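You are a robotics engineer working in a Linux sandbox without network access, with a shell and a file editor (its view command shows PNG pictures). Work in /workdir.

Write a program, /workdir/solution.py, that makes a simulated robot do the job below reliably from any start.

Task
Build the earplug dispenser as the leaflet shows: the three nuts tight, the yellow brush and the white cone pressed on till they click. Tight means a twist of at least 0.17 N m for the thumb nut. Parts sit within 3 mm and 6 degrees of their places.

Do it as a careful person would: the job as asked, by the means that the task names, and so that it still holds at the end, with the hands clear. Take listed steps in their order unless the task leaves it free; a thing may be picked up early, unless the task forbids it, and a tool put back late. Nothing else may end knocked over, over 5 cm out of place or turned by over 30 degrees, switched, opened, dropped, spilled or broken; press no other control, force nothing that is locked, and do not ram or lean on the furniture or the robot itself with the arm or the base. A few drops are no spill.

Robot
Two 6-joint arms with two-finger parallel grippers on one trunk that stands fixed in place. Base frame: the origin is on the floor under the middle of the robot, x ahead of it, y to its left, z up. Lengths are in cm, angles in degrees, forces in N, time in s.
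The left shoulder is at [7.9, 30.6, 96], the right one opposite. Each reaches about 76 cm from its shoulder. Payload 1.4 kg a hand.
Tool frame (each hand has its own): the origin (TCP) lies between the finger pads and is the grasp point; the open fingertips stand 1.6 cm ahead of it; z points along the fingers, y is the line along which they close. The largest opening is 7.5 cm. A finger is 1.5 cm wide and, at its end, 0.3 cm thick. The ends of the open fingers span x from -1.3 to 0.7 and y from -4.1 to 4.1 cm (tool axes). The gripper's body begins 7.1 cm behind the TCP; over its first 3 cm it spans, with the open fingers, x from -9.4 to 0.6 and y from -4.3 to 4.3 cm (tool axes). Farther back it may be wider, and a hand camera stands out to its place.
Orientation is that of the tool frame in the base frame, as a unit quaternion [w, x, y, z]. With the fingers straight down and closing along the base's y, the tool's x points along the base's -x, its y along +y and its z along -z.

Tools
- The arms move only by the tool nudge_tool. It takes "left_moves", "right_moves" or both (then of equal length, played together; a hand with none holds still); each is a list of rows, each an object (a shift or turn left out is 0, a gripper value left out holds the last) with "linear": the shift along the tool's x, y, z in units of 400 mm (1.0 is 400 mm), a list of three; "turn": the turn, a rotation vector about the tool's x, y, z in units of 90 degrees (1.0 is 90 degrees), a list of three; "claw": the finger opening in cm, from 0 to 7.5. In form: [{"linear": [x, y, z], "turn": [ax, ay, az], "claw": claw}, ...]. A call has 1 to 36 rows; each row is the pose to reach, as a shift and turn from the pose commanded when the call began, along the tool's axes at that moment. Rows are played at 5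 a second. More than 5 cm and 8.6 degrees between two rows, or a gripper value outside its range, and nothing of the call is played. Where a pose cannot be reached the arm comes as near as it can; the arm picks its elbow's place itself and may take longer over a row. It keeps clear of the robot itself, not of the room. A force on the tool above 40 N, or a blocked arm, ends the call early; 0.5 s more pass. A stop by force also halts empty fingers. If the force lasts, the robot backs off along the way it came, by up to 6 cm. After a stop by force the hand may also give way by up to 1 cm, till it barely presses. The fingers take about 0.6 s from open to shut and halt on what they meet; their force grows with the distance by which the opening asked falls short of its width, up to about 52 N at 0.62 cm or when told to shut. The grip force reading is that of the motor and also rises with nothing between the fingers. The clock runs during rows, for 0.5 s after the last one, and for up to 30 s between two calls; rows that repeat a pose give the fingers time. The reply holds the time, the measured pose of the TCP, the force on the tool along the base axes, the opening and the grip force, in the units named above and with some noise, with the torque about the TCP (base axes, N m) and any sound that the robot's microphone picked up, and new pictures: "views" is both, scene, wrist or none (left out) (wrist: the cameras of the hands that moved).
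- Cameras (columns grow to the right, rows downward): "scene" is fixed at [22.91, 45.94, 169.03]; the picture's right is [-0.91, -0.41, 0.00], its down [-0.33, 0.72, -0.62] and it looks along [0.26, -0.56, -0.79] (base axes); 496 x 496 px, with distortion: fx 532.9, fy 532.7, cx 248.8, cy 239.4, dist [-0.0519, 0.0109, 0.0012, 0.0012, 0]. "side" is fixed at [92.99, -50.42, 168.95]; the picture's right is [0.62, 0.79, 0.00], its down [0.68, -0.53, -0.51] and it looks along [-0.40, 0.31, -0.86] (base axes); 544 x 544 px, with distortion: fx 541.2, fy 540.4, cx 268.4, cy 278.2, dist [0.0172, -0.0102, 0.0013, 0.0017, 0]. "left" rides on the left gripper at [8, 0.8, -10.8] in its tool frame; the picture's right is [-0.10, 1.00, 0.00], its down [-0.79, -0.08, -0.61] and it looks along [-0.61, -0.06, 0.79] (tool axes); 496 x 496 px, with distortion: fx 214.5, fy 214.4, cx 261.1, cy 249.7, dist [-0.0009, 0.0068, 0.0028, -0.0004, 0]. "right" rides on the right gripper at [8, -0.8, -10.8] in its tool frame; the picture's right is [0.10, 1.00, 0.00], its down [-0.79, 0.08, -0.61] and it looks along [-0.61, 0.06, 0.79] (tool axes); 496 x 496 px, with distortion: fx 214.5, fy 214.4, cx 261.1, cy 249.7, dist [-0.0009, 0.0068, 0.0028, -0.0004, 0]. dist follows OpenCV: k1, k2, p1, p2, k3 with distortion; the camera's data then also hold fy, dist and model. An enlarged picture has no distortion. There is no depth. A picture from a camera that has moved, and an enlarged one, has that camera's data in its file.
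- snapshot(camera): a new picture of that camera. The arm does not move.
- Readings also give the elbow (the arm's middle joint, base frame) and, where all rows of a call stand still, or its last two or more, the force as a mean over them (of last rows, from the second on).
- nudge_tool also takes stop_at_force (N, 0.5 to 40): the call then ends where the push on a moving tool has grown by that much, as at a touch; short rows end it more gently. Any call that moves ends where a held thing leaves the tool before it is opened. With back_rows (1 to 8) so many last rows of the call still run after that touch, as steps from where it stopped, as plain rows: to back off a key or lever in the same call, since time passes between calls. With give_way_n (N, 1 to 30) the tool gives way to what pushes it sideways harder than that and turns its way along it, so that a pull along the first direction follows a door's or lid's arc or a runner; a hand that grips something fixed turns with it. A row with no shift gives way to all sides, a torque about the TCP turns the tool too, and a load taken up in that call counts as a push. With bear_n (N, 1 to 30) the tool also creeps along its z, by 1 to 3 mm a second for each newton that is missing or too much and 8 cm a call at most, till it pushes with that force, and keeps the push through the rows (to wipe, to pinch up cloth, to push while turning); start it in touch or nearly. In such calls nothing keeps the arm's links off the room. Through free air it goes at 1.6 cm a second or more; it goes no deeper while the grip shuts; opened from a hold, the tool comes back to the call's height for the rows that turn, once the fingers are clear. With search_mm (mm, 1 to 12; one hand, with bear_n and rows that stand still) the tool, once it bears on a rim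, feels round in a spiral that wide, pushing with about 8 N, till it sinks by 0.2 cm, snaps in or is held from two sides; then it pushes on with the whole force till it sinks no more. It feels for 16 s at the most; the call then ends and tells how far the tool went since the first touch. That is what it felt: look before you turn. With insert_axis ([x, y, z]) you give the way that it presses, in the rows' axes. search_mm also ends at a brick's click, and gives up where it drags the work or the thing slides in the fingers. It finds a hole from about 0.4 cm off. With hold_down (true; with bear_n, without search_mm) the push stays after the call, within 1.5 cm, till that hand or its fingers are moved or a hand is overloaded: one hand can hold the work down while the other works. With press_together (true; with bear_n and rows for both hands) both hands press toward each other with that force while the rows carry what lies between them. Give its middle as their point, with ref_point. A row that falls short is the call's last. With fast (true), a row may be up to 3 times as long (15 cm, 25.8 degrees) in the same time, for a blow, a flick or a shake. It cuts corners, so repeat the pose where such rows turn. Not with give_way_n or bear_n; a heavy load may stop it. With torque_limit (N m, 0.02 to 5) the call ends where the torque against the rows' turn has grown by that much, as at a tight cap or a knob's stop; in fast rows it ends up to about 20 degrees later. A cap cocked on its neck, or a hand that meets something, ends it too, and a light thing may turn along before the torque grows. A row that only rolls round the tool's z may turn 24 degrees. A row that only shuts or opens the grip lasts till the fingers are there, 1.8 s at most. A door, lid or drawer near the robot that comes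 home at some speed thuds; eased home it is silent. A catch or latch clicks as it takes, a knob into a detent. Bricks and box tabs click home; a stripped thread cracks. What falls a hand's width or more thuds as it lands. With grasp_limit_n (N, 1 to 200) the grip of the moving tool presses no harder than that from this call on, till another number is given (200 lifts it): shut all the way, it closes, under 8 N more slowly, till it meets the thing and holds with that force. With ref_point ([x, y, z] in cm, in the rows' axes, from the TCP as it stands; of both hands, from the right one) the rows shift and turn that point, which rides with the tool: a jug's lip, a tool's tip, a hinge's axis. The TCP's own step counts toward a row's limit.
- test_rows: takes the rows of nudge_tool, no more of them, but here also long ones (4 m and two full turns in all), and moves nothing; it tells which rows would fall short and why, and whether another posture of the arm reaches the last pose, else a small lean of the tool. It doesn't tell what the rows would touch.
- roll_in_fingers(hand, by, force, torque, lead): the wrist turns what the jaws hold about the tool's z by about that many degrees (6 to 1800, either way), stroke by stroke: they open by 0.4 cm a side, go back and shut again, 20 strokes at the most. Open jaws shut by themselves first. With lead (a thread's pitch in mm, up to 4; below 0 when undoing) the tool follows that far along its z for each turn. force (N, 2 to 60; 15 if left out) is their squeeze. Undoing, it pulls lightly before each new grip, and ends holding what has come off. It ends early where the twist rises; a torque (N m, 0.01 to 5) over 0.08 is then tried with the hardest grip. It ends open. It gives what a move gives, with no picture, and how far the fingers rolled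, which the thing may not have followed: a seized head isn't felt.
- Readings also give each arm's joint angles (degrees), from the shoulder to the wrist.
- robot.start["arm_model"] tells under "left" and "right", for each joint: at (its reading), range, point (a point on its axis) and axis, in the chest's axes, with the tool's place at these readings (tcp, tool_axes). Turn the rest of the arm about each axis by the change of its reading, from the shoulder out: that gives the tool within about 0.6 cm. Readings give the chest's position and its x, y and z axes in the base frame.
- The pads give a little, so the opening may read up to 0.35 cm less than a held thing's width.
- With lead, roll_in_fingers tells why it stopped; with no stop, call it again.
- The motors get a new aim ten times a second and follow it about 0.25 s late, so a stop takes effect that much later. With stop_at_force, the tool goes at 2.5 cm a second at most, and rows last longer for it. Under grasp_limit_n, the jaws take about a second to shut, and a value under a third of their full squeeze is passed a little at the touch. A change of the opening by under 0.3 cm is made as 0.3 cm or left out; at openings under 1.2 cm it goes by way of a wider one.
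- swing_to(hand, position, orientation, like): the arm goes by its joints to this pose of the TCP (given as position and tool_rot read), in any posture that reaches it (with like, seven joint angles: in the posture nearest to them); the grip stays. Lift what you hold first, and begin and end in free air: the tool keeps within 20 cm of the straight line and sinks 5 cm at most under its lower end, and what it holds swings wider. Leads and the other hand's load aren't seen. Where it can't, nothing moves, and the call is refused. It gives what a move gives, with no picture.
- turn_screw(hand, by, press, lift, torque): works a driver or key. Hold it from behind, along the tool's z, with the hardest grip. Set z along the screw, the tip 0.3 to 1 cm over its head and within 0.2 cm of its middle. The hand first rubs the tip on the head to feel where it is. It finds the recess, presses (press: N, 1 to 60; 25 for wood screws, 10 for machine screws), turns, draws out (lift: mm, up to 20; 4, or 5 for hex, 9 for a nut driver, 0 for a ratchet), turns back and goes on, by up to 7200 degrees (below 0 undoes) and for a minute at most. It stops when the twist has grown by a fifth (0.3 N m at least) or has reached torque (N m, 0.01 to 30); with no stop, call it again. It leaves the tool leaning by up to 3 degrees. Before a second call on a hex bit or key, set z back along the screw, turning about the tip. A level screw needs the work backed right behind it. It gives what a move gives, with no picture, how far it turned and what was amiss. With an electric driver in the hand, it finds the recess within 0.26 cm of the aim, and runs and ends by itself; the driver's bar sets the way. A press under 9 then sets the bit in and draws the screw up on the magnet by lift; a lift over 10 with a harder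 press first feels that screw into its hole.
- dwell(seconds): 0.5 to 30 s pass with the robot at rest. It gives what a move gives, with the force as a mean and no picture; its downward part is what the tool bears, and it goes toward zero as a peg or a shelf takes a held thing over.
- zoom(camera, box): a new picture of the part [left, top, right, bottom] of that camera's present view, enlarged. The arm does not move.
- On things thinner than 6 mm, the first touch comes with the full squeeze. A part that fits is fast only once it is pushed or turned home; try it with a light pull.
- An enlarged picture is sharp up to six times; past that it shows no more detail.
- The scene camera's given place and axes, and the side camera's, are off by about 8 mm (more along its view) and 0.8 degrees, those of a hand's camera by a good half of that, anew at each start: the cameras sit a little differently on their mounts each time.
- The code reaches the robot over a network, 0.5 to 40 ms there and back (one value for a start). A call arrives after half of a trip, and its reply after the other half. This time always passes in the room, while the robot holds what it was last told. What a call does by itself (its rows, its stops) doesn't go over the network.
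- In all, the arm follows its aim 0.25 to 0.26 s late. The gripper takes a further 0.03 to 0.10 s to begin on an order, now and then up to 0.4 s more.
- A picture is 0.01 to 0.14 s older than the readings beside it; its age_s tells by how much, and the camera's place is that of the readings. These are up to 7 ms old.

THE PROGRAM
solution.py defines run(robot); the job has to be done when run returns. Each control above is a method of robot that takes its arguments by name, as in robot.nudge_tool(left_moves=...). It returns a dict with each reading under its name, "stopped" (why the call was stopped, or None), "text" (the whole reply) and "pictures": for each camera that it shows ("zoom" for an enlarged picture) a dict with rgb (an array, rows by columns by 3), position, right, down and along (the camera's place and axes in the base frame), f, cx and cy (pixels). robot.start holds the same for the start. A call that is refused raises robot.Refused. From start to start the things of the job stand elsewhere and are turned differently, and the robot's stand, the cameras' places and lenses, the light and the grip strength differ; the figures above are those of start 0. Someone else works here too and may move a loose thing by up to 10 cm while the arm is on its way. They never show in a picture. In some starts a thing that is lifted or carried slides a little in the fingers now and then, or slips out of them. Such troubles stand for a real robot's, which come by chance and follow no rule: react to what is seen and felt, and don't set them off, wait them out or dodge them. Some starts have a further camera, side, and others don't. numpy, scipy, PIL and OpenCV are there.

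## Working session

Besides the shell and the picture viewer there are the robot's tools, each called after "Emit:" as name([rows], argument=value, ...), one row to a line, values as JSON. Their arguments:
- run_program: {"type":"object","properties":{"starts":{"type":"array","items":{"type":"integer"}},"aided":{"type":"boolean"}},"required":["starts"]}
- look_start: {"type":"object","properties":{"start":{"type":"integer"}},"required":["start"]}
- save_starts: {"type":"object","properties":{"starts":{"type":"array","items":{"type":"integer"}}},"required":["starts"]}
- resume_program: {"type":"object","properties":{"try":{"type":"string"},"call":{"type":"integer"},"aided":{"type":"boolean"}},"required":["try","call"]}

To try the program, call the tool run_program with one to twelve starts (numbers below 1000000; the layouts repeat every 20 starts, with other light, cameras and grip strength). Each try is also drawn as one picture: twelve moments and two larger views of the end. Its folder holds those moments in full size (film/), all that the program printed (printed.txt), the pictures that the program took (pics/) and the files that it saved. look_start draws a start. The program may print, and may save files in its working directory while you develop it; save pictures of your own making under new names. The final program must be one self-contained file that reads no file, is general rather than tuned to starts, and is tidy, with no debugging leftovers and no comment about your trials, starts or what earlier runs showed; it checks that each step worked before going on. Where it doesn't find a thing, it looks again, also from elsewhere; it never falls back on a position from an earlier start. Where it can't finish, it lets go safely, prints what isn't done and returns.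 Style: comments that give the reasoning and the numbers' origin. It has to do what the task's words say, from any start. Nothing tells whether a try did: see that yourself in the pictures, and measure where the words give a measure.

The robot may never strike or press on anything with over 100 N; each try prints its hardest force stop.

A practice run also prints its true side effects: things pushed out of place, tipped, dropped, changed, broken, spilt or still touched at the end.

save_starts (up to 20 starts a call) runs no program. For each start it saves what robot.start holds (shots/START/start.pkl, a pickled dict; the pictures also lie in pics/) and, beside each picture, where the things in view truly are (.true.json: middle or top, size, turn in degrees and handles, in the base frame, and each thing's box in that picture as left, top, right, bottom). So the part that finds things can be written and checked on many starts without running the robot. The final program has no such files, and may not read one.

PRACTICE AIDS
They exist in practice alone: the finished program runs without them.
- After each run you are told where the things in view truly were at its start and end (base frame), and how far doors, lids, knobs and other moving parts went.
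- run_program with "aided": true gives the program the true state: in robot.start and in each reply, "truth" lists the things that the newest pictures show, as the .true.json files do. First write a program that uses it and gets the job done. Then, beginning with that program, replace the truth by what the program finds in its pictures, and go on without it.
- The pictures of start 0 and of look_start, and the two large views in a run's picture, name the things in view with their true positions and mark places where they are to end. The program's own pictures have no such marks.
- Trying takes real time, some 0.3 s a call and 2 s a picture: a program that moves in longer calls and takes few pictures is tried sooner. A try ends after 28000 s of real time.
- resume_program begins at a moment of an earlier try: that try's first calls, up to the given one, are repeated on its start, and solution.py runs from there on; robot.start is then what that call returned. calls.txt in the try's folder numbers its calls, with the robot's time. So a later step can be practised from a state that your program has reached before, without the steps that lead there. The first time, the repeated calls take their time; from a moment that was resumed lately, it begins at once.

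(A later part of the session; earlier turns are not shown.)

```bash
cd /workdir && cat src/a_geom.py src/b_parts.py
```

```text
from functools import cached_property, lru_cache
from itertools import product

import cv2
import numpy as np
from scipy.ndimage import maximum_filter
from scipy.spatial import ConvexHull
from scipy.spatial.transform import Rotation

cv2.setNumThreads(1)
norm, inv = np.linalg.norm, np.linalg.inv
UP = np.array([0.0, 0.0, 1.0])


# ---------------------------------------------------------------- poses (4 x 4, cm)

def rot(vector):
    """Rotation matrix of a rotation vector in degrees."""
    return cv2.Rodrigues(np.radians(np.asarray(vector, float)))[0]


def rotvec(R):
    """Rotation vector, in degrees, of a rotation matrix."""
    return Rotation.from_matrix(R).as_rotvec(degrees=True)


def pose(p=(0, 0, 0), R=None):
    T = np.eye(4)
    T[:3, 3] = p
    if R is not None:
        T[:3, :3] = R
    return T


def apply(T, points):
    return np.asarray(points, float) @ T[:3, :3].T + T[:3, 3]


def moved(T, shift=(0, 0, 0), turn=(0, 0, 0)):
    """T shifted, and turned about its own origin, along the outer axes."""
    return pose(T[:3, 3] + shift, rot(turn) @ T[:3, :3])


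def difference(A, B):
    """The shift and turn for which moved(B, ...) gives A."""
    return np.r_[A[:3, 3] - B[:3, 3], rotvec(A[:3, :3] @ B[:3, :3].T)]


def unit(v):
    v = np.asarray(v, float)
    return v / np.maximum(norm(v, axis=-1, keepdims=True), 1e-12)


def angle(a, b):
    return np.degrees(np.arccos(np.clip(unit(a) @ unit(b), -1, 1)))


def swing(a, b):
    """The shortest rotation that takes direction a to direction b."""
    axis = np.cross(a, b)
    if norm(axis) < 1e-9:
        axis = np.cross(a, (0.6, 0.8, 0.0))
    return rot(unit(axis) * angle(a, b))


def heading(degrees):
    return np.array([np.cos(np.radians(degrees)), np.sin(np.radians(degrees)), 0.0])


def poses(places, rotations):
    """Many poses at once."""
    T = np.zeros(np.broadcast_shapes(np.shape(places)[:-1], np.shape(rotations)[:-2]) + (4, 4))
    T[..., :3, :3], T[..., :3, 3], T[..., 3, 3] = rotations, places, 1
    return T


def spaced(points, count):
    """So many of the points, as far apart as they come."""
    chosen, gap = [0], np.inf
    while len(chosen) < count:
        gap = np.minimum(gap, norm(points - points[chosen[-1]], axis=1))
        chosen.append(gap.argmax())
    return points[chosen]


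# ---------------------------------------------------------------- solids
# A solid lists points along its edges: place, tangent and the outward normals of the two
# faces that meet there. Seen from an eye, an edge shows where exactly one of its faces is
# turned to the eye (an outline), or both are and they meet sharply (a crease).

CREASE_COS = np.cos(np.radians(38))


def showing_edges(table, eye):
    points, first, second = table[:, 0], table[:, 2], table[:, 3]
    sight = eye - points
    a, b = (sight * first).sum(1) > 0, (sight * second).sum(1) > 0
    return table[(a != b) | (a & b & ((first * second).sum(1) < CREASE_COS))]


class Lathe:
    """A turned solid about an upright axis. Its profile of (radius, height) runs up the outside."""

    def __init__(self, profile, at=(0, 0), step=0.15):
        self.a = np.array(profile, float)
        self.b = np.roll(self.a, -1, 0)
        self.at, self.step = np.array([at[0], at[1], 0.0]), step
        run = unit(self.b - self.a)
        self.normals = np.c_[run[:, 1], -run[:, 0]]
        rings = []
        for (r, z), after, before in zip(self.a, self.normals, np.roll(self.normals, 1, 0)):
            if r > 0:
                t = np.linspace(0, 2 * np.pi, max(16, int(2 * np.pi * r / step)), endpoint=False)
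                out = np.c_[np.cos(t), np.sin(t), 0 * t]
                rings.append(np.stack([self.at + out * r + UP * z, np.cross(UP, out),
                                       out * before[0] + UP * before[1], out * after[0] + UP * after[1]], 1))
        self.table = np.concatenate(rings)
        faces = (self.a[:, 0] > 0) | (self.b[:, 0] > 0)
        self.a, self.b, self.normals = self.a[faces], self.b[faces], self.normals[faces]

    def edges(self, eye):
        found = [showing_edges(self.table, eye)]
        x, y, height = eye - self.at
        for a, b, (nr, nz) in zip(self.a, self.b, self.normals):
            if abs(nr) < 0.05 or norm(b - a) < self.step:
                continue
            # The flank's outline lies where its normal stands square to the line of sight.
            c = (nr * a[0] - nz * (height - a[1])) / (nr * max(np.hypot(x, y), 1e-6))
            if abs(c) < 1:
                count = int(norm(b - a) / self.step)
                rz = a + (b - a) * ((np.arange(count) + 0.5) / count)[:, None]
                for side in (-1, 1):
                    out = heading(np.degrees(np.arctan2(y, x) + side * np.arccos(c)))
                    rows = np.empty((count, 4, 3))
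                    rows[:, 0] = self.at + rz[:, :1] * out + rz[:, 1:] * UP
                    rows[:, 1] = UP * nr - out * nz
                    rows[:, 2:] = out * nr + UP * nz
                    found.append(rows)
        return np.concatenate(found)

    def hides(self, points, eye):
        p, d = points - self.at, eye - points
        pp, pd, dd = [(u[:, :2] * v[:, :2]).sum(1)[:, None] for u, v in ((p, p), (p, d), (d, d))]
        z, dz = p[:, 2:], d[:, 2:] + 1e-12
        flat = np.abs(self.normals[:, 0]) < 1e-6
        a, b = self.a[flat], self.b[flat]
        t = (a[:, 1] - z) / dz
        rr = pp + 2 * t * pd + t * t * dd
        hit = ((t > 0) & (t < 1) & ((rr - a[:, 0] ** 2) * (rr - b[:, 0] ** 2) < 0)).any(1)
        a, b = self.a[~flat], self.b[~flat]
        slope = (b[:, 0] - a[:, 0]) / (b[:, 1] - a[:, 1])
        r, dr = a[:, 0] + slope * (z - a[:, 1]), slope * dz
        qa, qb, qc = dd - dr * dr + 1e-12, pd - r * dr, pp - r * r
        square = qb * qb - qa * qc
        for side in (-1, 1):
            t = (side * np.sqrt(np.abs(square)) - qb) / qa
            level = z + t * dz
            hit |= ((square > 0) & (t > 0) & (t < 1) & ((level - a[:, 1]) * (level - b[:, 1]) < 0)).any(1)
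        return hit

    def distance(self, points):
        """Distance from the surface, below zero inside."""
        p = points - self.at
        rz = np.c_[np.hypot(p[:, 0], p[:, 1]), p[:, 2]][:, None]
        run = self.b - self.a
        t = np.clip(((rz - self.a) * run).sum(2) / (run * run).sum(1), 0, 1)
        gap = norm(rz - self.a - t[..., None] * run, axis=2).min(1)
        s = (rz[..., 1] - self.a[:, 1]) / (run[:, 1] + 1e-12)
        crossings = ((s >= 0) & (s < 1) & (self.a[:, 0] + s * run[:, 0] > rz[..., 0])).sum(1)
        return np.where(crossings % 2, -gap, gap)


class Hull:
    """The convex hull of some corners, with upright through holes (x, y, radius)."""

    def __init__(self, corners, holes=(), step=0.3):
        corners = np.asarray(corners, float)
        hull = ConvexHull(corners)
        self.planes = np.unique(hull.equations.round(6), axis=0)
        self.holes = holes
        rows = []
        for i, (face, neighbours) in enumerate(zip(hull.simplices, hull.neighbors)):
            for k, j in enumerate(neighbours):
                first, second = hull.equations[i, :3], hull.equations[j, :3]
                if j > i and first @ second < 0.9999:
                    a, b = corners[np.sort(np.delete(face, k))]
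                    count = int(norm(b - a) / step) + 1
                    rows += [(a + (b - a) * (n + 0.5) / count, unit(b - a), first, second) for n in range(count)]
        for x, y, r in holes:
            for out in map(heading, np.arange(0, 360, 15 if r < 0.6 else 10)):
                for z, face in ((corners[:, 2].min(), -UP), (corners[:, 2].max(), UP)):
                    rows.append(((x, y, z) + out * r, (-out[1], out[0], 0), -out, face))
        self.table = np.array(rows)

    def edges(self, eye):
        return showing_edges(self.table, eye)

    def hides(self, points, eye):
        d = eye - points
        rate = d @ self.planes[:, :3].T + 1e-12
        t = -(points @ self.planes[:, :3].T + self.planes[:, 3]) / rate
        enter = np.where(rate < 0, t, 0).max(1).clip(0, None)
        leave = np.where(rate > 0, t, 1).min(1).clip(None, 1)
        hit = enter < leave
        for x, y, r in self.holes:
            ends = [norm(points[:, :2] + s[:, None] * d[:, :2] - (x, y), axis=1) for s in (enter, leave)]
            hit &= np.maximum(*ends) > r
        return hit

    def distance(self, points):
        """A lower bound of the distance from the surface, below zero inside."""
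        gap = (points @ self.planes[:, :3].T + self.planes[:, 3]).max(1)
        for x, y, r in self.holes:
            gap = np.maximum(gap, r - norm(points[:, :2] - (x, y), axis=1))
        return gap


def box(x, y, z, step=0.3):
    return Hull([(a, b, c) for a in x for b in y for c in z], step=step)


def slab(discs, z, holes=(), facets=16):
    """A plate whose outline is stretched round some discs (x, y, radius)."""
    outline = [(x, y, 0) + r * heading(a) for x, y, r in discs for a in np.arange(facets) * 360 / facets]
    return Hull([p + UP * level for p in outline for level in z], holes)


def pipe(inner, outer, z, at=(0, 0), step=0.15):
    return Lathe([(inner, z[0]), (outer, z[0]), (outer, z[1]), (inner, z[1])], at, step)


class Shape:
    """Some solids in one frame."""

    def __init__(self, *solids, clear=False):
        self.solids, self.clear = solids, clear
        self.points = np.concatenate([s.table[:, 0] for s in solids])
        self.balls = []
        for s in solids:
            middle = (s.table[:, 0].min(0) + s.table[:, 0].max(0)) / 2
            self.balls.append((middle, norm(s.table[:, 0] - middle, axis=1).max() + 0.3))

    def edges(self, eye):
        return np.concatenate([s.edges(eye) for s in self.solids])

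    def hides(self, points, eye):
        hidden = np.zeros(len(points), bool)
        sight = unit(points - eye)
        for solid, (middle, radius) in zip(self.solids, self.balls):
            to = middle - eye
            near = ~hidden & (to @ to - (sight @ to) ** 2 < radius ** 2)
            if near.any():
                hidden[near] = solid.hides(points[near], eye)
        return hidden

    def distance(self, points, cap=3.0):
        gap = np.full(len(points), cap)
        for solid, (middle, radius) in zip(self.solids, self.balls):
            near = norm(points - middle, axis=1) < radius + cap
            if near.any():
                gap[near] = np.minimum(gap[near], solid.distance(points[near]))
        return gap


class Body:
    """A shape at a pose."""

    def __init__(self, name, shape, T):
        self.name, self.shape, self.T = name, shape, T

    def hides(self, points, eye):
        back = inv(self.T)
        return self.shape.hides(apply(back, points), apply(back, eye))

    def distance(self, points):
        return self.shape.distance(apply(inv(self.T), points))


# ---------------------------------------------------------------- the kit
# Sizes (cm) were fitted to enlarged pictures. The world frame has its origin on the board's
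# top, under the axle of the finished dispenser; x points to the leaflet and z up. A part's own
# frame has its origin under its axis, and stands as the part does in the dispenser.

TABLE, BOARD_HEIGHT = -1.1, 75.1  # the table under the board's top, and that over the floor
BOARD_X, BOARD_Y = (-19.48, 10.42), (-37.95, 37.95)
BASE_X, BASE_Y = (-9.9, 8.5), (-8.97, 8.97)
RODS = [(6.6, 0.0), (-2.2, 6.2), (-2.2, -6.2)]
BASE_TOP, ROD_TOP = 0.8, 11.08
NUT_SEAT, THREAD, PITCH = 9.3, 0.62, 0.1  # a nut slides freely till it is that high above its seat
OUTLET, SLOT, BRUSH_HOLE = (-2.7, 0.0), (-8.3, 5.5), (1.29, -2.37)
PLATE = [(x, y, 1.3) for x, y in RODS] + [(-2.6, 0, 2.16)]
ROD_HOLES = [(x, y, 0.355) for x, y in RODS]

BOARD = Shape(box(BOARD_X, BOARD_Y, (-0.82, 0), 0.8))
BASE = Shape(slab([(x, y, 1.57) for x in (-8.33, 6.93) for y in (-7.4, 7.4)], (0, BASE_TOP)),
             *[Lathe([(0, BASE_TOP), (0.28, BASE_TOP), (0.28, ROD_TOP - 0.1), (0.18, ROD_TOP), (0, ROD_TOP)], at)
               for at in RODS],
             pipe(2.15, 2.45, (BASE_TOP, 1.1), OUTLET, 0.3),
             box((-9.0, -7.6), (2.2, 8.8), (BASE_TOP, 1.8)))
HOLDERS = Shape(box((-16.7, -15.3), (2.2, 8.8), (0, 0.9)))
PEDESTALS = [(-7, 32.5, 0.8), (-16, -5, 0.2)]  # where the ring and the brush stand on theirs
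PEGS = Shape(pipe(0, 1.0, (0, 0.8), (-7, 32.5)), pipe(0, 0.52, (0.8, 1.25), (-7, 32.5)), pipe(0.5, 1.09, (0, 0.8), (-16, -5)),
             *[pipe(0, 0.26, (0, 1.0), at) for y in (0, 1, 2) for at in ((-10.5, -13.5 - 5 * y), (-15.5, 23 + 5.5 * y))])


def bush(bore, outer, height):
    """A sleeve with a chamfer at both ends of its bore."""
    return Shape(Lathe([(bore, 0.1), (bore + 0.1, 0), (outer, 0), (outer, height), (bore + 0.1, height), (bore, height - 0.1)],
                       step=0.1))


class Kind:
    """A sort of part.

    colour: bounds on brightness, redness and yellowness (see tints).
    rests: the tilts at which it can lie on level ground.
    grip: the width between the jaws, how far their middle is from the axis, and the heights to take it at.
    places: where it belongs in the dispenser.
    entry: how high above that place it meets what guides it.
    guide: the sort of part that guides it, if not the base.
    fall: how far it may be left to slide down that guide.
    spins: after how many degrees about its axis it looks the same (0: it is round).
    keyed: whether that turn matters in the dispenser.
    flips: whether it is the same upside down.
    weight, squeeze: in N."""

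    def __init__(self, name, shape, colour, rests, grip, places, entry, guide=None, fall=0.0,
                 spins=0, keyed=False, flips=False, weight=0.1, squeeze=200):
        self.name, self.shape, self.colour, self.rests = name, shape, np.float32(colour), rests
        self.width, self.offset, self.heights = grip
        self.places, self.entry, self.guide, self.fall = places, entry, guide, fall
        self.spins, self.keyed, self.flips, self.weight, self.squeeze = spins, keyed, flips, weight, squeeze
        self.height = shape.points[:, 2].max()
        self.middle = UP * self.height / 2
        self.radius = norm(shape.points[:, :2], axis=1).max()
        self.size = norm(shape.points - self.middle, axis=1).max()
        self.corners = spaced(shape.points[ConvexHull(shape.points).vertices], 32)


def on_rods(height):
    return [(x, y, height) for x, y in RODS]


ANY, DARK, PALE = [(-9, 9)] * 3, [(-9, -0.7), (-0.35, 0.1), (-0.6, -0.1)], [(-0.7, 0.9), (-0.3, 0), (-0.55, -0.15)]
YELLOW, ORANGE = [(-1.6, 0.9), (-0.25, 0.25), (0.2, 9)], [(-1.6, 0.3), (0.3, 9), (0.1, 9)]
TEAL = [(-1.3, 0.3), (-9, -0.6), (-0.7, 0)]

CUP = Kind("cup", Shape(Lathe([(0, 0), (2.01, 0), (2.4, 2.58), (2.25, 2.58), (1.89, 0.23), (0, 0.23)], step=0.2)),
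           ORANGE, (0, 82, 180), (4.8, 0, [2.2]), [(*OUTLET, BASE_TOP)], 0.3, squeeze=15)
LONG = Kind("long sleeve", bush(0.355, 0.8, 4.5), ANY, (0, 90), (1.6, 0, [3.6, 2.9, 2.25, 4.2]),
            on_rods(BASE_TOP), ROD_TOP - BASE_TOP, fall=2.5, flips=True, weight=0.2)
AXLE = Kind("axle plate", Shape(slab(PLATE, (0, 0.5), ROD_HOLES + [(*OUTLET, 1.0)], 24),
                                Lathe([(0, 0.5), (0.59, 0.5), (0.59, 3.77), (0.46, 3.9), (0, 3.9)])),
            PALE, (0,), (1.2, 0, [2.9]), [(0, 0, 5.3)], ROD_TOP - 5.3, fall=0.5, spins=360, keyed=True, weight=0.7)
SHORT = Kind("short sleeve", bush(0.355, 0.797, 3.0), DARK, (0, 90), (1.6, 0, [2.2, 1.5, 2.75]),
             on_rods(5.8), ROD_TOP - 5.8, fall=1.5, flips=True)
RING = Kind("glide ring", bush(0.66, 1.3, 0.6), DARK, (0, 90), (2.6, 0, [0.45, 0.7]), [(0, 0, 5.8)], 3.4, AXLE,
            fall=1.5, flips=True)
WHEEL = Kind("wheel", Shape(slab([(0, 0, 5.15)], (0, 2.2), [(*2.7 * heading(a)[:2], 0.84) for a in (0, 90, 180, 270)], 40),
                            Lathe([(0, 2.2), (1.088, 2.2), (1.088, 4.66), (0.95, 4.8), (0, 4.8)])),
             ORANGE, (0,), (2.2, 0, [3.8]), [(0, 0, 6.4)], 2.8, AXLE, fall=0.5, spins=90, keyed=True, weight=1.0)
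COLLAR = Kind("collar plate",
              Shape(slab(PLATE, (0, 0.5), ROD_HOLES + [(0, 0, 1.21), (1.29, 2.37, 0.84), (*BRUSH_HOLE, 0.45)], 24),
                    Lathe([(4.08, 0.5), (4.37, 0.5), (4.37, 1.7), (4.2, 1.7), (4.08, 1.58)], step=0.3)),
              TEAL, (0,), (0.42, 4.18, [1.6, 1.25]), [(0, 0, 8.8)], 2.3, fall=0.5, spins=360, keyed=True, weight=0.7)
NUT = Kind("thumb nut", Shape(Lathe([(0.325, 0.08), (0.41, 0), (0.754, 0), (0.754, 0.56), (1.217, 0.56), (1.217, 1.59),
                                      (0.325, 1.59)], step=0.1)),
           YELLOW, (0, 50, 90, 180), (2.4, 0, [1.3, 1.15, 1.6]), on_rods(NUT_SEAT + THREAD), ROD_TOP - NUT_SEAT - THREAD,
           weight=0.3)
RIBS = [r * heading(a + d) + UP * z for a in range(0, 360, 60) for d in (-6.3, 6.3)
        for r, z in ((1.5, 0.98), (1.59, 1.8), (0.45, 3.38))]
CONE = Kind("cone", Shape(Lathe([(0, 1.0), (1.12, 1.0), (1.12, 0.1), (1.22, 0), (1.515, 0), (1.515, 0.98), (1.15, 1.8), (0, 1.8)],
                                step=0.1), Hull(RIBS, step=0.15)),
            PALE, (0, 90, 122), (3.1, 0, [1.1, 0.8, 1.7]), [(0, 0, 10.2)], 1.0, WHEEL, spins=60)
BRUSH = Kind("brush", Shape(Lathe([(0, 0), (0.31, 0), (0.39, 0.08), (0.39, 0.6), (0.65, 0.6), (0.65, 2.33), (0.58, 2.4), (0, 2.4)],
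                                  step=0.1)),
             YELLOW, (0, 90, 180), (1.3, 0, [1.8, 1.4, 2.2]), [(*BRUSH_HOLE, 8.7)], 0.6, COLLAR)
CARD = Kind("card", Shape(box((-0.15, 0.15), (-2.8, 2.8), (0, 4.2), 0.15)), ANY, (0, 90), (0.3, 0, [3.3]),
            [(*SLOT, BASE_TOP)], 1.0, fall=0.3, spins=180, keyed=True)
TUBE = Kind("tube", Shape(pipe(3.73, 4.0, (0, 8), step=0.25), clear=True), ANY, (0, 90), (0.5, 3.75, [7.4, 7.7]),
            [(0, 0, 9.3)], 1.2, COLLAR, flips=True, weight=0.6)
LID = Kind("lid", Shape(Lathe([(0, 0), (3.48, 0), (3.65, 0.8), (4.2, 0.8), (4.2, 1.13), (4, 1.25), (1.1, 1.41), (1.1, 2.83),
                               (0.94, 3), (0, 3)], step=0.2)),
           TEAL, (0, 150), (2.2, 0, [2.5, 2.2]), [(0, 0, 16.5)], 0.8, TUBE, weight=0.4)
KINDS = [CUP, LONG, AXLE, SHORT, RING, WHEEL, COLLAR, NUT, BRUSH, CONE, CARD, TUBE, LID]

# The big parts have their own places on the board. They help to tell the board from afar.
LAID = {AXLE: (0, 19, 0), COLLAR: (0, -18.5, 0), WHEEL: (4, 32, 0), CUP: (-14.5, 15, 0), CARD: (-16, 5.5, 0),
        RING: PEDESTALS[0]}
DECKS = {AXLE: 5.0, WHEEL: 7.8, COLLAR: 8.5}  # how high over the base a part lies that has fallen on one of these
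COLOURS = {"board": (215, 165, 100), "base": (95, 85, 85), "axle plate": (250, 235, 215), "wheel": (215, 100, 25),
           "collar plate": (35, 130, 120), "cup": (200, 100, 35)}


class Part(Body):
    def __init__(self, kind, T):
        super().__init__(kind.name, kind.shape, T)
        self.kind = kind

    @property
    def middle(self):
        return apply(self.T, self.kind.middle)


def within(points, xs, ys, margin=0.0):
    x, y = points[..., 0], points[..., 1]
    return (x > xs[0] - margin) & (x < xs[1] + margin) & (y > ys[0] - margin) & (y < ys[1] + margin)


def ground(points):
    """The height of the table, the board or the base under these points."""
    return np.where(within(points, BASE_X, BASE_Y), BASE_TOP, np.where(within(points, BOARD_X, BOARD_Y), 0, TABLE))
```

```bash
cd /workdir && cat src/c_vision.py
```

```text
# ---------------------------------------------------------------- pictures and edge fitting

def camera_pose(picture):
    u, _, v = np.linalg.svd(np.c_[picture["right"], picture["down"], picture["along"]])
    return pose(picture["position"], u @ v)


class Camera:
    """Where a camera stood, and what of the robot was in its way. All pictures from there share it."""

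    def __init__(self, T, blockers=()):
        self.T, self.blockers = T, list(blockers)


class View:
    """An enlarged picture, which has no distortion."""

    def __init__(self, picture, camera):
        self.camera = camera
        self.f, self.centre = picture["f"], np.array([picture["cx"], picture["cy"]]) - 0.5
        self.rgb = np.ascontiguousarray(picture["rgb"])
        self.size = np.array(self.rgb.shape[1::-1])
        # The root evens out the contrast of edges between dark and between bright things.
        self.tone = cv2.GaussianBlur(16 * np.sqrt(self.rgb.astype(np.float32) + 12), (0, 0), 0.8)
        self.grain = np.median(norm(self.tone[::4, 2:] - self.tone[::4, :-2], axis=2)) / 2
        self.responses = {}

    def project(self, points):
        local = apply(inv(self.camera.T), points)
        depth = np.maximum(local[..., 2], 1e-3)
        return self.centre + self.f * local[..., :2] / depth[..., None], depth

    def inside(self, pixels, border=3):
        return ((pixels >= border) & (pixels < self.size - 1 - border)).all(-1)

    def ray(self, pixel):
        return self.camera.T[:3, :3] @ unit(np.r_[(pixel - self.centre) / self.f, 1])

    @cached_property
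    def sharp_edges(self):
        """For eight directions, from 0 to 255: how clearly an edge runs across it at each second pixel.

        Shadows and gleams have strong but soft edges, so a slope only counts as far as it tops those beside it."""
        maps, (y, x) = [], np.mgrid[-4:5, -4:5]
        for c, s, _ in map(heading, np.arange(8) * 22.5):
            across, along = c * x + s * y, c * y - s * x
            kernel = across * np.exp(-across ** 2 / 0.9 - along ** 2 / 9)
            slope = cv2.filter2D(self.tone, -1, kernel / (kernel * across).sum())
            slope = np.sqrt(cv2.transform(slope * slope, np.ones((1, 3))))
            kernel = np.exp(-2 * (np.abs(across) - 3) ** 2 - 2 * along ** 2)
            ridge = slope - cv2.filter2D(slope, -1, kernel / kernel.sum())
            maps.append(pooled((255 * (ridge - 0.2 - 0.6 * self.grain).clip(0) / (slope + 2)).astype(np.uint8), 2))
        maps = np.array(maps)
        return maps * (maps > 0.6 * maps.max(0))

    def response(self, shrink):
        """The sharp edges, smaller by an even factor and a little blurred."""
        if shrink not in self.responses:
            self.responses[shrink] = np.array([cv2.GaussianBlur(pooled(layer, shrink // 2), (3, 3), 0.6) for layer in self.sharp_edges])
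        return self.responses[shrink]


def pooled(image, size):
    """The greatest value in each square of that size."""
    return cv2.dilate(image, np.ones((size, size)), anchor=(0, 0))[::size, ::size]


def stitched(tiles):
    """One view made of overlapping tiles from one camera."""
    f = tiles[0].f
    centre = np.max([tile.centre * f / tile.f for tile in tiles], 0) - 3
    size = tuple(np.max([centre + (tile.size - tile.centre) * f / tile.f for tile in tiles], 0).astype(int) - 3)
    total = 0
    for tile in tiles:
        ramp = np.minimum(np.arange(tile.size[0]), np.arange(tile.size[0])[::-1]).clip(0.1, 60)
        weighted = (np.dstack([tile.rgb, np.ones(tile.size)]) * np.outer(ramp, ramp)[..., None]).astype(np.float32)
        total = total + cv2.warpAffine(weighted, np.c_[np.eye(2) * f / tile.f, centre - tile.centre * f / tile.f], size)
    rgb = np.round(total[..., :3] / (total[..., 3:] + 1e-9)).astype(np.uint8)
    return View({"rgb": rgb, "f": f, "cx": centre[0] + 0.5, "cy": centre[1] + 0.5}, tiles[0].camera)


def sample(image, pixels):
    pixels = pixels.astype(np.float32)
    return cv2.remap(image, pixels[..., 0], pixels[..., 1], cv2.INTER_LINEAR, borderMode=cv2.BORDER_REPLICATE)


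def seen_edges(eye, body, others=()):
    """Points and tangents, in the body's own frame, of those edges that show from the eye."""
    local_eye = apply(inv(body.T), eye)
    rows = body.shape.edges(local_eye)
    lifted = rows[:, 0] + 0.02 * unit(rows[:, 2] + rows[:, 3])
    if not body.shape.clear:
        keep = ~body.shape.hides(lifted, local_eye)
        rows, lifted = rows[keep], lifted[keep]
    lifted = apply(body.T, lifted)
    lifted += 0.12 * unit(eye - lifted)
    for other in others:
        if other is not body and not other.shape.clear and len(rows):
            keep = ~other.hides(lifted, eye)
            rows, lifted = rows[keep], lifted[keep]
    return rows[:, :2]


def drawn(view, T, edges):
    """The edges of a body at T in a view: points, pixels, normals in the picture, depths."""
    points = apply(T, edges[:, 0])
    pixels, depth = view.project(points)
    run = unit(view.project(points + 0.01 * edges[:, 1] @ T[:3, :3].T)[0] - pixels)
    keep = view.inside(pixels) & (depth > 1)
    return points[keep], pixels[keep], np.c_[-run[keep, 1], run[keep, 0]], depth[keep]


def edge_offsets(view, pixels, normals, reach):
    """How far along each normal the likeliest sharp edge lies, and how clear it is (0: there is none)."""
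    steps = np.arange(-reach - 4, reach + 5)
    line = pixels[:, None] + steps[:, None] * normals[:, None]
    side = 1.5 * np.c_[normals[:, 1], -normals[:, 0]][:, None]
    left, middle, right = [sample(view.tone, line + k * side) for k in (-1, 0, 1)]
    profile = (left + middle + right) / 3
    slope = norm(profile[:, 2:] - profile[:, :-2], axis=2) / 2
    along, steps = norm(right - left, axis=2)[:, 4:-4] / 3, steps[4:-4]
    a, b, c = slope[:, 2:-4], slope[:, 3:-3], slope[:, 4:-2]
    ridge = b - np.maximum(0.4 + 1.2 * view.grain, np.minimum(slope[:, :-6], slope[:, 6:]))
    clear = np.where((b >= a) & (b > c) & (b > 1.5 * along), ridge.clip(0) / (b + 3), 0)
    offset = steps + 0.5 * (a - c) / np.minimum(a - 2 * b + c, -1e-6)
    best = (clear * np.exp(-(steps / reach) ** 2)).argmax(1)
    rows = np.arange(len(best))
    return np.where(clear[rows, best] > 0, offset[rows, best], 0), clear[rows, best]


def direction_bins(normals):
    return np.round(np.arctan2(normals[:, 1], normals[:, 0]) * 8 / np.pi).astype(int) % 8


def pixel_rates(view, points, pixels, normals, depth):
    """How many pixels an edge moves along its normal for each cm that its point moves."""
    inward = -(normals * (pixels - view.centre)).sum(1)
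    return (np.c_[normals * view.f, inward] / depth[:, None]) @ view.camera.T[:3, :3].T


def doubt(shift, turn):
    """The covariance of a pose that may be off by so many cm and degrees."""
    return np.diag(np.r_[np.broadcast_to(shift, 3), np.broadcast_to(turn, 3)] ** 2.0)


def unspun(spread, part):
    """A covariance without the turn about a round part's own axis, which no picture shows."""
    if part.kind.spins:
        return spread
    axis = np.r_[0, 0, 0, part.T[:3, 2]]
    return inv(inv(spread) + 100 * np.outer(axis, axis))


class Free:
    """Bodies or cameras that a fit may move as one, with the covariance of their pose."""

    def __init__(self, members, spread, about=None):
        self.members = members
        self.start = self.T = members[0].T if about is None else about
        self.prior, self.spread, self.stiffness = spread, spread, inv(spread)

    def move(self, step):
        new = moved(self.T, step[:3], step[3:])
        for member in self.members:
            member.T = new @ inv(self.T) @ member.T
        self.T = new

    @property
    def surprise(self):
        """How many standard deviations it has moved."""
        step = difference(self.T, self.start)
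        return np.sqrt(step @ self.stiffness @ step)

    def rates(self, view, body, points, pixels_per_cm):
        """How far edges of a body move in a view for each cm and degree that this free moves."""
        sign = (body in self.members) - (view.camera in self.members)
        return sign * np.c_[pixels_per_cm, np.radians(np.cross(points - self.T[:3, 3], pixels_per_cm))]


def outlines(pairs, others):
    """For each camera and body among pairs of a view and a body: the edges that show."""
    return {(camera, body): seen_edges(camera.T[:3, 3], body, others + camera.blockers)
            for camera, body in {(view.camera, body) for view, body in pairs}}


def balance(bins):
    """Weights that keep the few edge points that run one way from being outvoted by the many that run another."""
    return 1 / np.sqrt(np.bincount(bins)[bins] + 10)


def search(pairs, free, others, seed, count=1500):
    """Move the free to the best of many poses drawn from its covariance, ever closer round the good ones."""
    rng, edges, tracks = np.random.default_rng(seed), outlines(pairs, others), []
    for view, body in pairs:
        rows = edges[view.camera, body]
        points, pixels, normals, depth = drawn(view, body.T, rows[::len(rows) // 150 + 1])
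        flow = [free.rates(view, body, points, pixel_rates(view, points, pixels, 0 * pixels + way, depth))
                for way in np.eye(2)]
        tracks.append((view, pixels, np.stack(flow, 1), direction_bins(normals)))
    flows = np.concatenate([flow for _, _, flow, _ in tracks]).reshape(-1, 6)
    metric = 2 * flows.T @ flows / max(len(flows), 1)
    best = np.zeros((1, 6))
    first = 16 if np.trace(metric @ free.prior) > 30 ** 2 else 8
    for shrink, reach in ((first, np.inf), (8, first), (4, 6), (4, 4), (2, 2.5), (2, 1.5)):
        # Each round moves the edges by about its reach in pixels, however far that takes the pose.
        spread = inv(free.stiffness / 1.3 + metric / reach ** 2)
        steps = best[np.arange(count) % len(best)]
        steps[len(best):] += rng.normal(size=(count - len(best), 6)) @ np.linalg.cholesky(spread).T
        scores = np.zeros(count)
        for view, pixels, flow, bins in tracks:
            maps = np.pad(view.response(shrink), ((0, 0), (1, 1), (1, 1)))
            u, v = ((pixels[..., None] + flow @ steps.T + 0.5) / shrink + 1).astype(int).transpose(1, 0, 2)
            scores += balance(bins) @ maps[bins[:, None], v.clip(0, maps.shape[1] - 1), u.clip(0, maps.shape[2] - 1)]
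        best = steps[np.argsort(-scores * (1 - 0.003 * (steps @ free.stiffness * steps).sum(1)))[:20]]
    free.move(best[0])


def fit(pairs, free, others, reaches=(8, 5, 3, 2, 2)):
    """Move the free till the bodies' edges lie on the views' edges (robust Gauss-Newton).

    Gives the share of the edge points that found an edge."""
    for turn, reach in enumerate(reaches):
        if turn in (0, len(reaches) - 2):
            edges = outlines(pairs, others)
        rows = [np.zeros((0, 10))]
        for view, body in pairs:
            points, pixels, normals, depth = drawn(view, body.T, edges[view.camera, body])
            if len(points):
                # An edge is known to about 0.4 px, a shape to about 0.1 mm.
                rows.append(np.c_[free.rates(view, body, points, pixel_rates(view, points, pixels, normals, depth)),
                                  np.transpose(edge_offsets(view, pixels, normals, reach)),
                                  np.hypot(0.4, 0.01 * view.f / depth), balance(direction_bins(normals))])
        J, (offset, clear, noise, votes) = np.concatenate(rows)[:, :6], np.concatenate(rows)[:, 6:].T
        pull, step = free.stiffness @ difference(free.start, free.T), np.zeros(6)
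        for width in (1.0, 0.5, 0.35, 0.35):
            # Neighbouring points err alike, so only one in four counts.
            w = clear / noise ** 2 / 4 / (1 + ((offset - J @ step) / max(width * reach, 1.0)) ** 2) ** 2
            free.spread = inv(J.T @ (J * w[:, None]) + free.stiffness)
            step = free.spread @ (J.T @ (w * offset) + pull)
        free.move(step)
    return votes @ (np.minimum(clear / 0.4, 1) * np.exp(-((offset - J @ step) / (3 * noise)) ** 2)) / (votes.sum() + 3)


def locate(pairs, free, others, enough=1.0, tries=5):
    """Fit the free from where it is and from the results of searches, till that share of the edge points has found an edge.

    Leaves it at the best pose and gives its share."""
    results = []
    for seed in range(tries, -1, -1):
        free.move(difference(free.start, free.T))
        if seed:
            search(pairs, free, others, seed)
        share = fit(pairs, free, others)
        results.append((share - 0.002 * free.surprise ** 2, share, free.T, free.spread))
        if share >= enough:
            break
    _, share, T, free.spread = max(results, key=lambda result: result[0])
    free.move(difference(T, free.T))
    return share
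```

```bash
cd /workdir && cat src/d_arm.py
```

```text
# ---------------------------------------------------------------- the arms
# Lengths are those of robot.start["arm_model"]. Poses are reckoned from the shoulder: the
# first joint's axis at the height of the second.

SHOULDERS = {"left": np.array([6.0, 30.0, 96.0]), "right": np.array([6.0, -30.0, 96.0])}
# Of the seven joint readings the third stays 0. The others count from these middles, in these senses.
MIDDLES, SENSES = (0, 0, 90, 0, 90, 0), {"left": (-1, 1, 1, 1, 1, -1), "right": (1, 1, 1, 1, -1, 1)}
LINKS = [((0, 0, 0), 2), ((2, 0, 0), 1), ((0, 0, 26.4), 1), ((24.5, 0, 6), 1), ((7.4, 0, 0), 2), ((0, 0, 0), 0)]
FLANGE = pose((16.63, 0, -4.4), [[0, 0, 1], [0, 1, 0], [-1, 0, 0]])
WRIST = inv(FLANGE)[:3, 3]  # where the last two axes meet, in the tool frame
UPPER_ARM, FOREARM = 26.4, np.hypot(24.5, 6)
STRAIGHT = np.degrees(np.arctan2(6, 24.5)) - 90  # the third joint's angle with the elbow straight
STRETCH = 51.3  # shoulder to wrist with the elbow still bent by 13 degrees
LOW, HIGH = np.array([-140, -80, -70, -84, -85, -115]), np.array([140, 110, 80, 84, 85, 115])
STIFFNESS = np.radians([80, 80, 80, 10, 10, 10])  # N m for each degree that a joint trails its aim
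LANDING = np.array([0.1, 0.25, 0.45, 0.3, 0.13, 0.12])  # degrees by which a joint that moves misses its goal


def chain(q):
    """The tool's pose, and a point on each joint's axis and that axis."""
    T, points, axes = np.eye(4), [], []
    for (offset, axis), a in zip(LINKS, q):
        T = T @ pose(offset, rot(np.eye(3)[axis] * a))
        points.append(T[:3, 3])
        axes.append(T[:3, axis])
    return T @ FLANGE, np.array(points), np.array(axes)


def forward(q):
    return chain(q)[0]


def inverse(T):
    """Joint angles for one tool pose or many, and by how many cm each lies out of reach."""
    R = T[..., :3, :3]
    x, y, z = np.moveaxis(T[..., :3, 3] + R @ WRIST, -1, 0)
    q1 = np.arctan2(y, x)
    c, s = np.cos(q1)[..., None], np.sin(q1)[..., None]
    ahead, across = c * R[..., 0, :] + s * R[..., 1, :], c * R[..., 1, :] - s * R[..., 0, :]
    pitch = np.arctan2(-R[..., 2, 2], ahead[..., 2])
    q5, q6 = np.arcsin(across[..., 2].clip(-1, 1)), np.arctan2(across[..., 0], across[..., 1])
    u, v = np.hypot(x, y) - 2 - 7.4 * np.cos(pitch), z + 7.4 * np.sin(pitch)
    span = np.hypot(u, v).clip(5, STRETCH)
    upper = np.arctan2(v, u) + np.arccos((UPPER_ARM ** 2 + span ** 2 - FOREARM ** 2) / (2 * UPPER_ARM * span))
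    fore = np.arctan2(v, u) - np.arccos((FOREARM ** 2 + span ** 2 - UPPER_ARM ** 2) / (2 * FOREARM * span))
    q2 = np.pi / 2 - upper
    q3 = np.arctan2(6, 24.5) - fore - q2
    return np.degrees(np.stack([q1, q2, q3, pitch - q2 - q3, q5, q6], -1)), np.hypot(u, v) - STRETCH


def weight_torques(q):
    """N m at each joint from the arm's own weight, with rough masses (kg) for its links."""
    _, p, axes = chain(q)
    masses = [(1, 1.5, (p[1] + p[2]) / 2), (2, 1.0, (p[2] + p[3]) / 2), (3, 0.85, p[4]), (5, 0.7, p[4] + 8 * axes[5])]
    return sum((np.arange(6) <= link) * (np.cross(at - p, -0.0981 * mass * UP) * axes).sum(1)
               for link, mass, at in masses)


def friction(q):
    """Degrees by which each joint trails its aim as it slides. Measured; it grows with the load."""
    return (0.6, 0.65, 1.1, 1.0, 1.08, 0.84) + np.abs(weight_torques(q)) * (0, 0.125, 0, 0.3, 0.4, 0)


def droop(q):
    """Degrees by which each joint hangs under its aim besides."""
    return weight_torques(q) * (0, 0.028, 0.035, 0.2, 0.5, 0)


def attitude(azimuth, tilt, roll=0.0):
    """The tool's axes with the fingers tilted from straight down toward an azimuth."""
    return rot(UP * azimuth) @ rot((0, 180 - tilt, 0)) @ rot(UP * roll)


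def camera_seat(side):
    """A hand camera's nominal pose in the tool frame."""
    y = 0.8 if side == "left" else -0.8
    along = unit((-0.6093, -0.075 * y, 0.7907))
    right = unit(np.cross(along, UP))
    return pose((8, y, -10.8), np.c_[right, np.cross(along, right), along])


# One finger, as fitted to the hand cameras' pictures: its cross-sections from the tip to the root.
FINGER = [[(0.5, 0, 1.6), (-0.61, 0, 1.6), (0.44, 0.305, 1.6), (0.487, 0, 0.175), (-1.92, 0, 0.175)],
          [(0.477, 0.068, -0.865), (-2.875, 0.068, -0.865), (0.436, 0.687, -0.865)],
          [(0.436, 0.347, -5.29), (-6.935, 0.347, -5.29), (0.436, 2.5, -5.29)]]
PALM = Shape(box((-9.4, 0.8), (-7, 7), (-10, -5.3), 5), box((-9, 0), (-4.5, 4.5), (-24, -10), 5))
PAD = np.array([-0.1, 0, 0.9])  # the middle of the pads' flat ends


def fingers(opening):
    return Shape(*[Hull((np.array(a + b) + (0, opening / 2, 0)) * (1, side, 1), step=0.15)
                   for side in (-1, 1) for a, b in zip(FINGER, FINGER[1:])])


# What the readings don't tell about an arm, learnt from its camera by a Kalman filter: the
# shoulder's pose, each joint's zero, the camera's seat, each joint's sag for a N m, half its
# play, and a remainder that only holds near the present posture.
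STAND, ZERO, SEAT, SAG, PLAY, LOCAL = [slice(k, k + 6) for k in range(0, 36, 6)]
LOCAL_SPREAD = np.array([0.08, 0.06, 0.08, 0.12, 0.12, 0.12])
FIRST_GUESS = np.r_[np.zeros(18), 0, 0.07, 0.07, 0, 0, 0, 0.25, 0, 0, 0, 0.1, 0.1, np.zeros(6)]
FIRST_SPREAD = np.r_[2.5, 2.5, 1, 0.5, 0.5, 2, 1, 1, 1, 2.5, 2.5, 2.5, [0.4] * 3, [0.3] * 3,
                     0, 0.05, 0.05, 0.3, 0.3, 0, 0.12, 0, 0, 0.05, 0.1, 0.1, LOCAL_SPREAD]


class Trouble(Exception):
    """A step did not go as it should."""


class Gone(Trouble):
    """A part is not where it was thought to be."""


class Arm:
    """One arm. Its motors are at q, by the readings; its links are at self.angles."""

    def __init__(self, robot, side, floor):
        self.robot, self.side = robot, side
        self.guess = floor @ pose(SHOULDERS[side])
        self.state, self.spread = FIRST_GUESS.copy(), np.diag(FIRST_SPREAD ** 2)
        self.q = self.aim = self.motor_angles(robot.start)
        self.flank = np.zeros(6)  # -1 to 1: on which side of its play each joint lies
        self.drag, self.bias = np.zeros((2, 6))  # what the last landings add to friction and droop
        self.camera_seat = camera_seat(side)
        self.lens = robot.start["pictures"][side]
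        self.held = None  # the part in the fingers
        self.clicked = False  # whether a clip was heard to go home
        self.grip = self.taken = None  # its pose in the tool frame: now, and when it was taken
        self.read(robot.start)
        self.synchronise()

    def motor_angles(self, reply):
        """The joint readings are rounded to 0.1 degree; the tool's and the elbow's places refine them."""
        q = (np.delete(reply[self.side + "_joint angles"], 2) - MIDDLES) * SENSES[self.side]
        T, points, axes = chain(q)
        rows, misses = [np.eye(6) / 0.035], [np.zeros(6)]
        for name, point, joints, noise in (("_position", T[:3, 3], 6, 0.012), ("_elbow", points[2], 2, 0.02)):
            rows.append(np.radians(np.cross(axes, point - points)).T * (np.arange(6) < joints) / noise)
            misses.append((reply[self.side + name] - SHOULDERS[self.side] - point) / noise)
        return q + np.linalg.lstsq(np.vstack(rows), np.concatenate(misses), rcond=None)[0]

    def read(self, reply, way=()):
        q = self.motor_angles(reply)
        for step in np.diff([self.q, *way, q], axis=0):
            self.flank = np.clip(self.flank + step / np.maximum(self.state[PLAY], 0.08), -1, 1)
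        self.bias = self.bias * np.exp(-norm(q - self.q) / 60)
        keep = np.ones(36)
        keep[LOCAL] = np.exp(-norm(q - self.q) / 40 - 0.15 * np.minimum(np.abs(q - self.q), 1))
        self.state, self.spread = self.state * keep, self.spread * np.outer(keep, keep)
        self.spread[LOCAL, LOCAL] += np.diag(LOCAL_SPREAD ** 2 * (1 - keep[LOCAL] ** 2))
        self.q, self.reply, self.opening = q, reply, reply[self.side + "_gripper_width"]
        if self.held:
            self.held.T = self.hand @ self.grip

    def synchronise(self):
        """Make the commanded pose a known one again, with the elbow bent the usual way: swing_to sets both."""
        for _ in range(6):
            self.aim = inverse(forward(self.q))[0]
            T, like = forward(self.aim), np.insert(self.aim * SENSES[self.side] + MIDDLES, 2, 0)
            x, y, z, w = Rotation.from_matrix(T[:3, :3]).as_quat()
            try:
                return self.read(self.robot.swing_to(hand=self.side, position=(T[:3, 3] + SHOULDERS[self.side]).tolist(),
                                                     orientation=[w, x, y, z], like=like.tolist()))
            except self.robot.Refused:  # too near the trunk or too far out: 2.5 cm toward the middle of its reach
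                step = 2.5 / 40 * unit(apply(inv(T), (38, 0, 10)))
                self.read(self.robot.nudge_tool(**{self.side + "_moves": [{"linear": step.tolist()}]}))
        raise Trouble(f"the {self.side} arm is stuck")

    def error(self, q):
        """Link angles less motor angles, in the middle of the play."""
        return self.state[ZERO] + self.state[LOCAL] + self.state[SAG] * weight_torques(q)

    @property
    def shoulder(self):
        return moved(self.guess, *self.state[STAND].reshape(2, 3))

    @property
    def seat(self):
        return moved(self.camera_seat, *self.state[SEAT].reshape(2, 3))

    @property
    def angles(self):
        return self.q + self.error(self.q) - self.state[PLAY] * self.flank

    @property
    def hand(self):
        return self.shoulder @ forward(self.angles)

    def solve(self, hand):
        return inverse(inv(self.shoulder) @ hand)

    def rates(self, angles, point=None):
        """The hand's shift (at a point; the TCP if none) and turn for a degree of each joint."""
        T, points, axes = chain(angles)
        shoulder = self.shoulder
        point = apply(shoulder, T[:3, 3]) if point is None else point
        axes = axes @ shoulder[:3, :3].T
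        return np.r_[np.radians(np.cross(axes, point - apply(shoulder, points))).T, axes.T]

    def camera_rates(self):
        """How the camera's pose depends on the filter's state."""
        hand = self.hand
        eye = apply(hand, self.seat[:3, 3])
        joints, stand = self.rates(self.angles, eye), np.eye(6)
        stand[:3, 3:] = np.radians(np.cross(np.eye(3), eye - self.shoulder[:3, 3])).T
        return np.hstack([stand, joints, np.kron(np.eye(2), hand[:3, :3]), joints * weight_torques(self.q),
                          -joints * self.flank, joints])

    def learn(self, rates, free):
        """Take over what a fit found about a pose whose prior came from this filter."""
        gain = self.spread @ rates.T @ free.stiffness
        self.state = self.state + gain @ difference(free.T, free.start)
        self.spread = self.spread - gain @ (inv(free.stiffness) - free.spread) @ gain.T

    def camera(self):
        hand = self.hand
        return Camera(hand @ self.seat, [Body("fingers", fingers(self.opening), hand), Body("palm", PALM, hand)])

    def picture(self, camera, left, top, size):
        box = [float(left), float(top), float(left + size), float(top + size)]
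        return View(self.robot.zoom(camera=self.side, box=box)["pictures"]["zoom"], camera)

    def close_up(self, camera, points):
        """The most enlarged picture that shows all these points."""
        local, full = apply(inv(camera.T), points), len(self.lens["rgb"])
        pixels = (self.lens["cx"], self.lens["cy"]) + self.lens["f"] * local[:, :2] / local[:, 2:].clip(1)
        low, high = pixels.min(0).clip(0, full), pixels.max(0).clip(0, full)
        size = np.clip((high - low).max() + 24, full / 6, full)
        return self.picture(camera, *((low + high - size) / 2).clip(0, full - size), size)

    def send(self, aims, claws=None, way=(), **options):
        """Play joint aims as rows, one each, with more between them where a row would be too long."""
        rows, last = [], self.aim
        for aim, claw in zip(aims, np.broadcast_to(claws, len(aims))):
            step = difference(forward(aim), forward(last))
            count = int(max(norm(step[:3]) / 4.8, norm(step[3:]) / 8.3)) + 1
            rows += [(last + (aim - last) * (k + 1) / count, claw) for k in range(count)]
            last = aim
        while rows:
            back, moves, turn = inv(forward(self.aim)), [], 0
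            while rows and len(moves) < 36 and norm(turn) < 160:
                self.aim, claw = rows.pop(0)
                T = back @ forward(self.aim)
                turn = rotvec(T[:3, :3])
                moves.append({"linear": (T[:3, 3] / 40).tolist(), "turn": (turn / 90).tolist()})
                if claw is not None:
                    moves[-1]["claw"] = float(min(claw, 7.5))
            try:
                reply = self.robot.nudge_tool(**{self.side + "_moves": moves}, **options)
            except self.robot.Refused as refusal:
                self.synchronise()
                raise Trouble(f"a move was refused: {refusal}") from refusal
            self.clicked |= "snap" in reply["text"] or "click" in reply["text"]
            if reply["stopped"] or "out of reach" in reply["text"] or self.motor_angles(reply)[2] < STRAIGHT + 5:
                note("STOP", extra(reply))
                self.read(reply)
                self.synchronise()
                break
        else:
            self.read(reply, way)
        if self.held and not self.clasps(self.held.kind):
            raise Gone(f"the {self.held.name} slipped out of the fingers")
        return reply

    def clasps(self, kind):
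        """Whether the opening suits a part of this kind; the pads give by up to 0.35 cm."""
        return max(kind.width - 0.7, kind.width / 3) < self.opening < kind.width + 0.4

    def effort(self, angles, force, torque=(0, 0, 0)):
        """By how many degrees the aims must lead for the pads to exert this force (N) and torque (N m)."""
        rates = self.rates(angles, apply(self.shoulder @ forward(angles), PAD))
        return (np.degrees(force @ rates[:3]) / 100 + torque @ rates[3:]) / STIFFNESS

    def rest(self, q):
        """The aim at which motors at q bear just the weight of the arm and of what it holds."""
        return q - droop(q) - self.bias + self.effort(q, UP * (self.held.kind.weight if self.held else 0))

    def lead(self, path):
        """For links that are to pass these angles: the motors' angles, and aims that lead them by their friction."""
        way, aims, last, flank, motor, idle = [], [], self.angles, self.flank, self.q, np.inf
        for angles in path:
            sense = np.sign(angles - last) * (np.abs(angles - last) > 0.01)
            flank, idle = np.where(sense, sense, flank), np.where(sense, 0, idle + 1)
            motor = np.where(sense, angles - self.error(angles - self.state[ZERO]) + self.state[PLAY] * flank, motor)
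            way.append(motor)
            aims.append(self.rest(motor) + (friction(motor) + self.drag) * flank * (idle < 3))  # it is two rows late
            last = np.where(sense, angles, last)
        return way, aims

    def follow(self, path, claw=None, clear=False):
        """Take the links through these angles, one set a row, and leave the motors at rest.

        If the hand is known to end in clear air, what the joints miss their goals by is learnt from."""
        way, aims = self.lead(path)
        rest = self.rest(way[-1])
        reply = self.send(aims + [aims[-1]] * 2 + [rest], claw, way[:-4])
        if reply["stopped"] or np.abs(self.q - way[-1]).max() > 12:
            raise Trouble(reply["stopped"] or f"the {self.side} arm fell short")
        if clear:
            miss, sense = (self.q - way[-1]).clip(-1, 1), np.sign((aims[-1] - rest).round(1))
            self.drag = (self.drag - 0.15 * sense * miss).clip(-0.4, 0.6)
            self.bias = self.bias + np.where(sense, 0.2, 0.4 * (np.abs(miss) > 0.15)) * miss
        return reply

    def line(self, hand, speed=1.5, claw=None):
        """Move the hand straight to this pose."""
        step = difference(hand, self.hand)
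        shares = np.linspace(0, 1, int(norm(step[:3])) + 2)
        path = self.solve(np.array([moved(self.hand, s * step[:3], s * step[3:]) for s in shares]))[0]
        return self.follow(paced(path.clip(LOW, HIGH), speed), claw)

    def settle(self, goal, point, weights, tries=10):
        """Trim the hand toward a goal till the weighted miss, at a point of the tool frame, is under 1.

        A joint that is left alone stays put, so each trim moves only those that help more than they scatter."""
        for left in range(tries, -1, -1):
            at = apply(self.hand, point)
            miss = weights @ np.r_[apply(goal, point) - at, difference(goal, self.hand)[3:]]
            if norm(miss) < 1 + 0.08 * (tries - left) or not left:
                note("settle", tries - left, norm(miss))
                return norm(miss)
            rates, trims = weights @ self.rates(self.angles, at), []
            for joints in list(product((0, 1), repeat=6))[1:]:
                J = rates * joints
                step = np.linalg.solve(J.T @ J + 0.02 * np.eye(6), J.T @ miss)
                trims.append((norm(miss - J @ step) ** 2 + 0.4 * norm(J * LANDING) ** 2, step))
            self.follow([self.angles + min(trims, key=lambda trim: trim[0])[1]], clear=True)

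    def claw(self, opening, rows=3, **options):
        return self.send([self.aim] * rows, opening, **options)


def paced(path, speed=3.5, gentle=0.3):
    """Sets of joint angles along a path, a row apart: up to speed cm a row, gently at both ends."""
    path = np.array(path)
    steps = [difference(forward(b), forward(a)) for a, b in zip(path, path[1:])]
    marks = np.cumsum([0] + [max(norm(s[:3]), norm(s[3:]) / 2, 1e-6) for s in steps])
    half, step = [0.0], gentle
    while half[-1] < marks[-1] / 2:
        half.append(half[-1] + step)
        step = min(step * 1.8, speed)
    half = np.array(half) * marks[-1] / 2 / half[-1]
    stops = np.r_[half[1:], marks[-1] - half[-2::-1]]
    return np.stack([np.interp(stops, marks, column) for column in path.T], 1)
```

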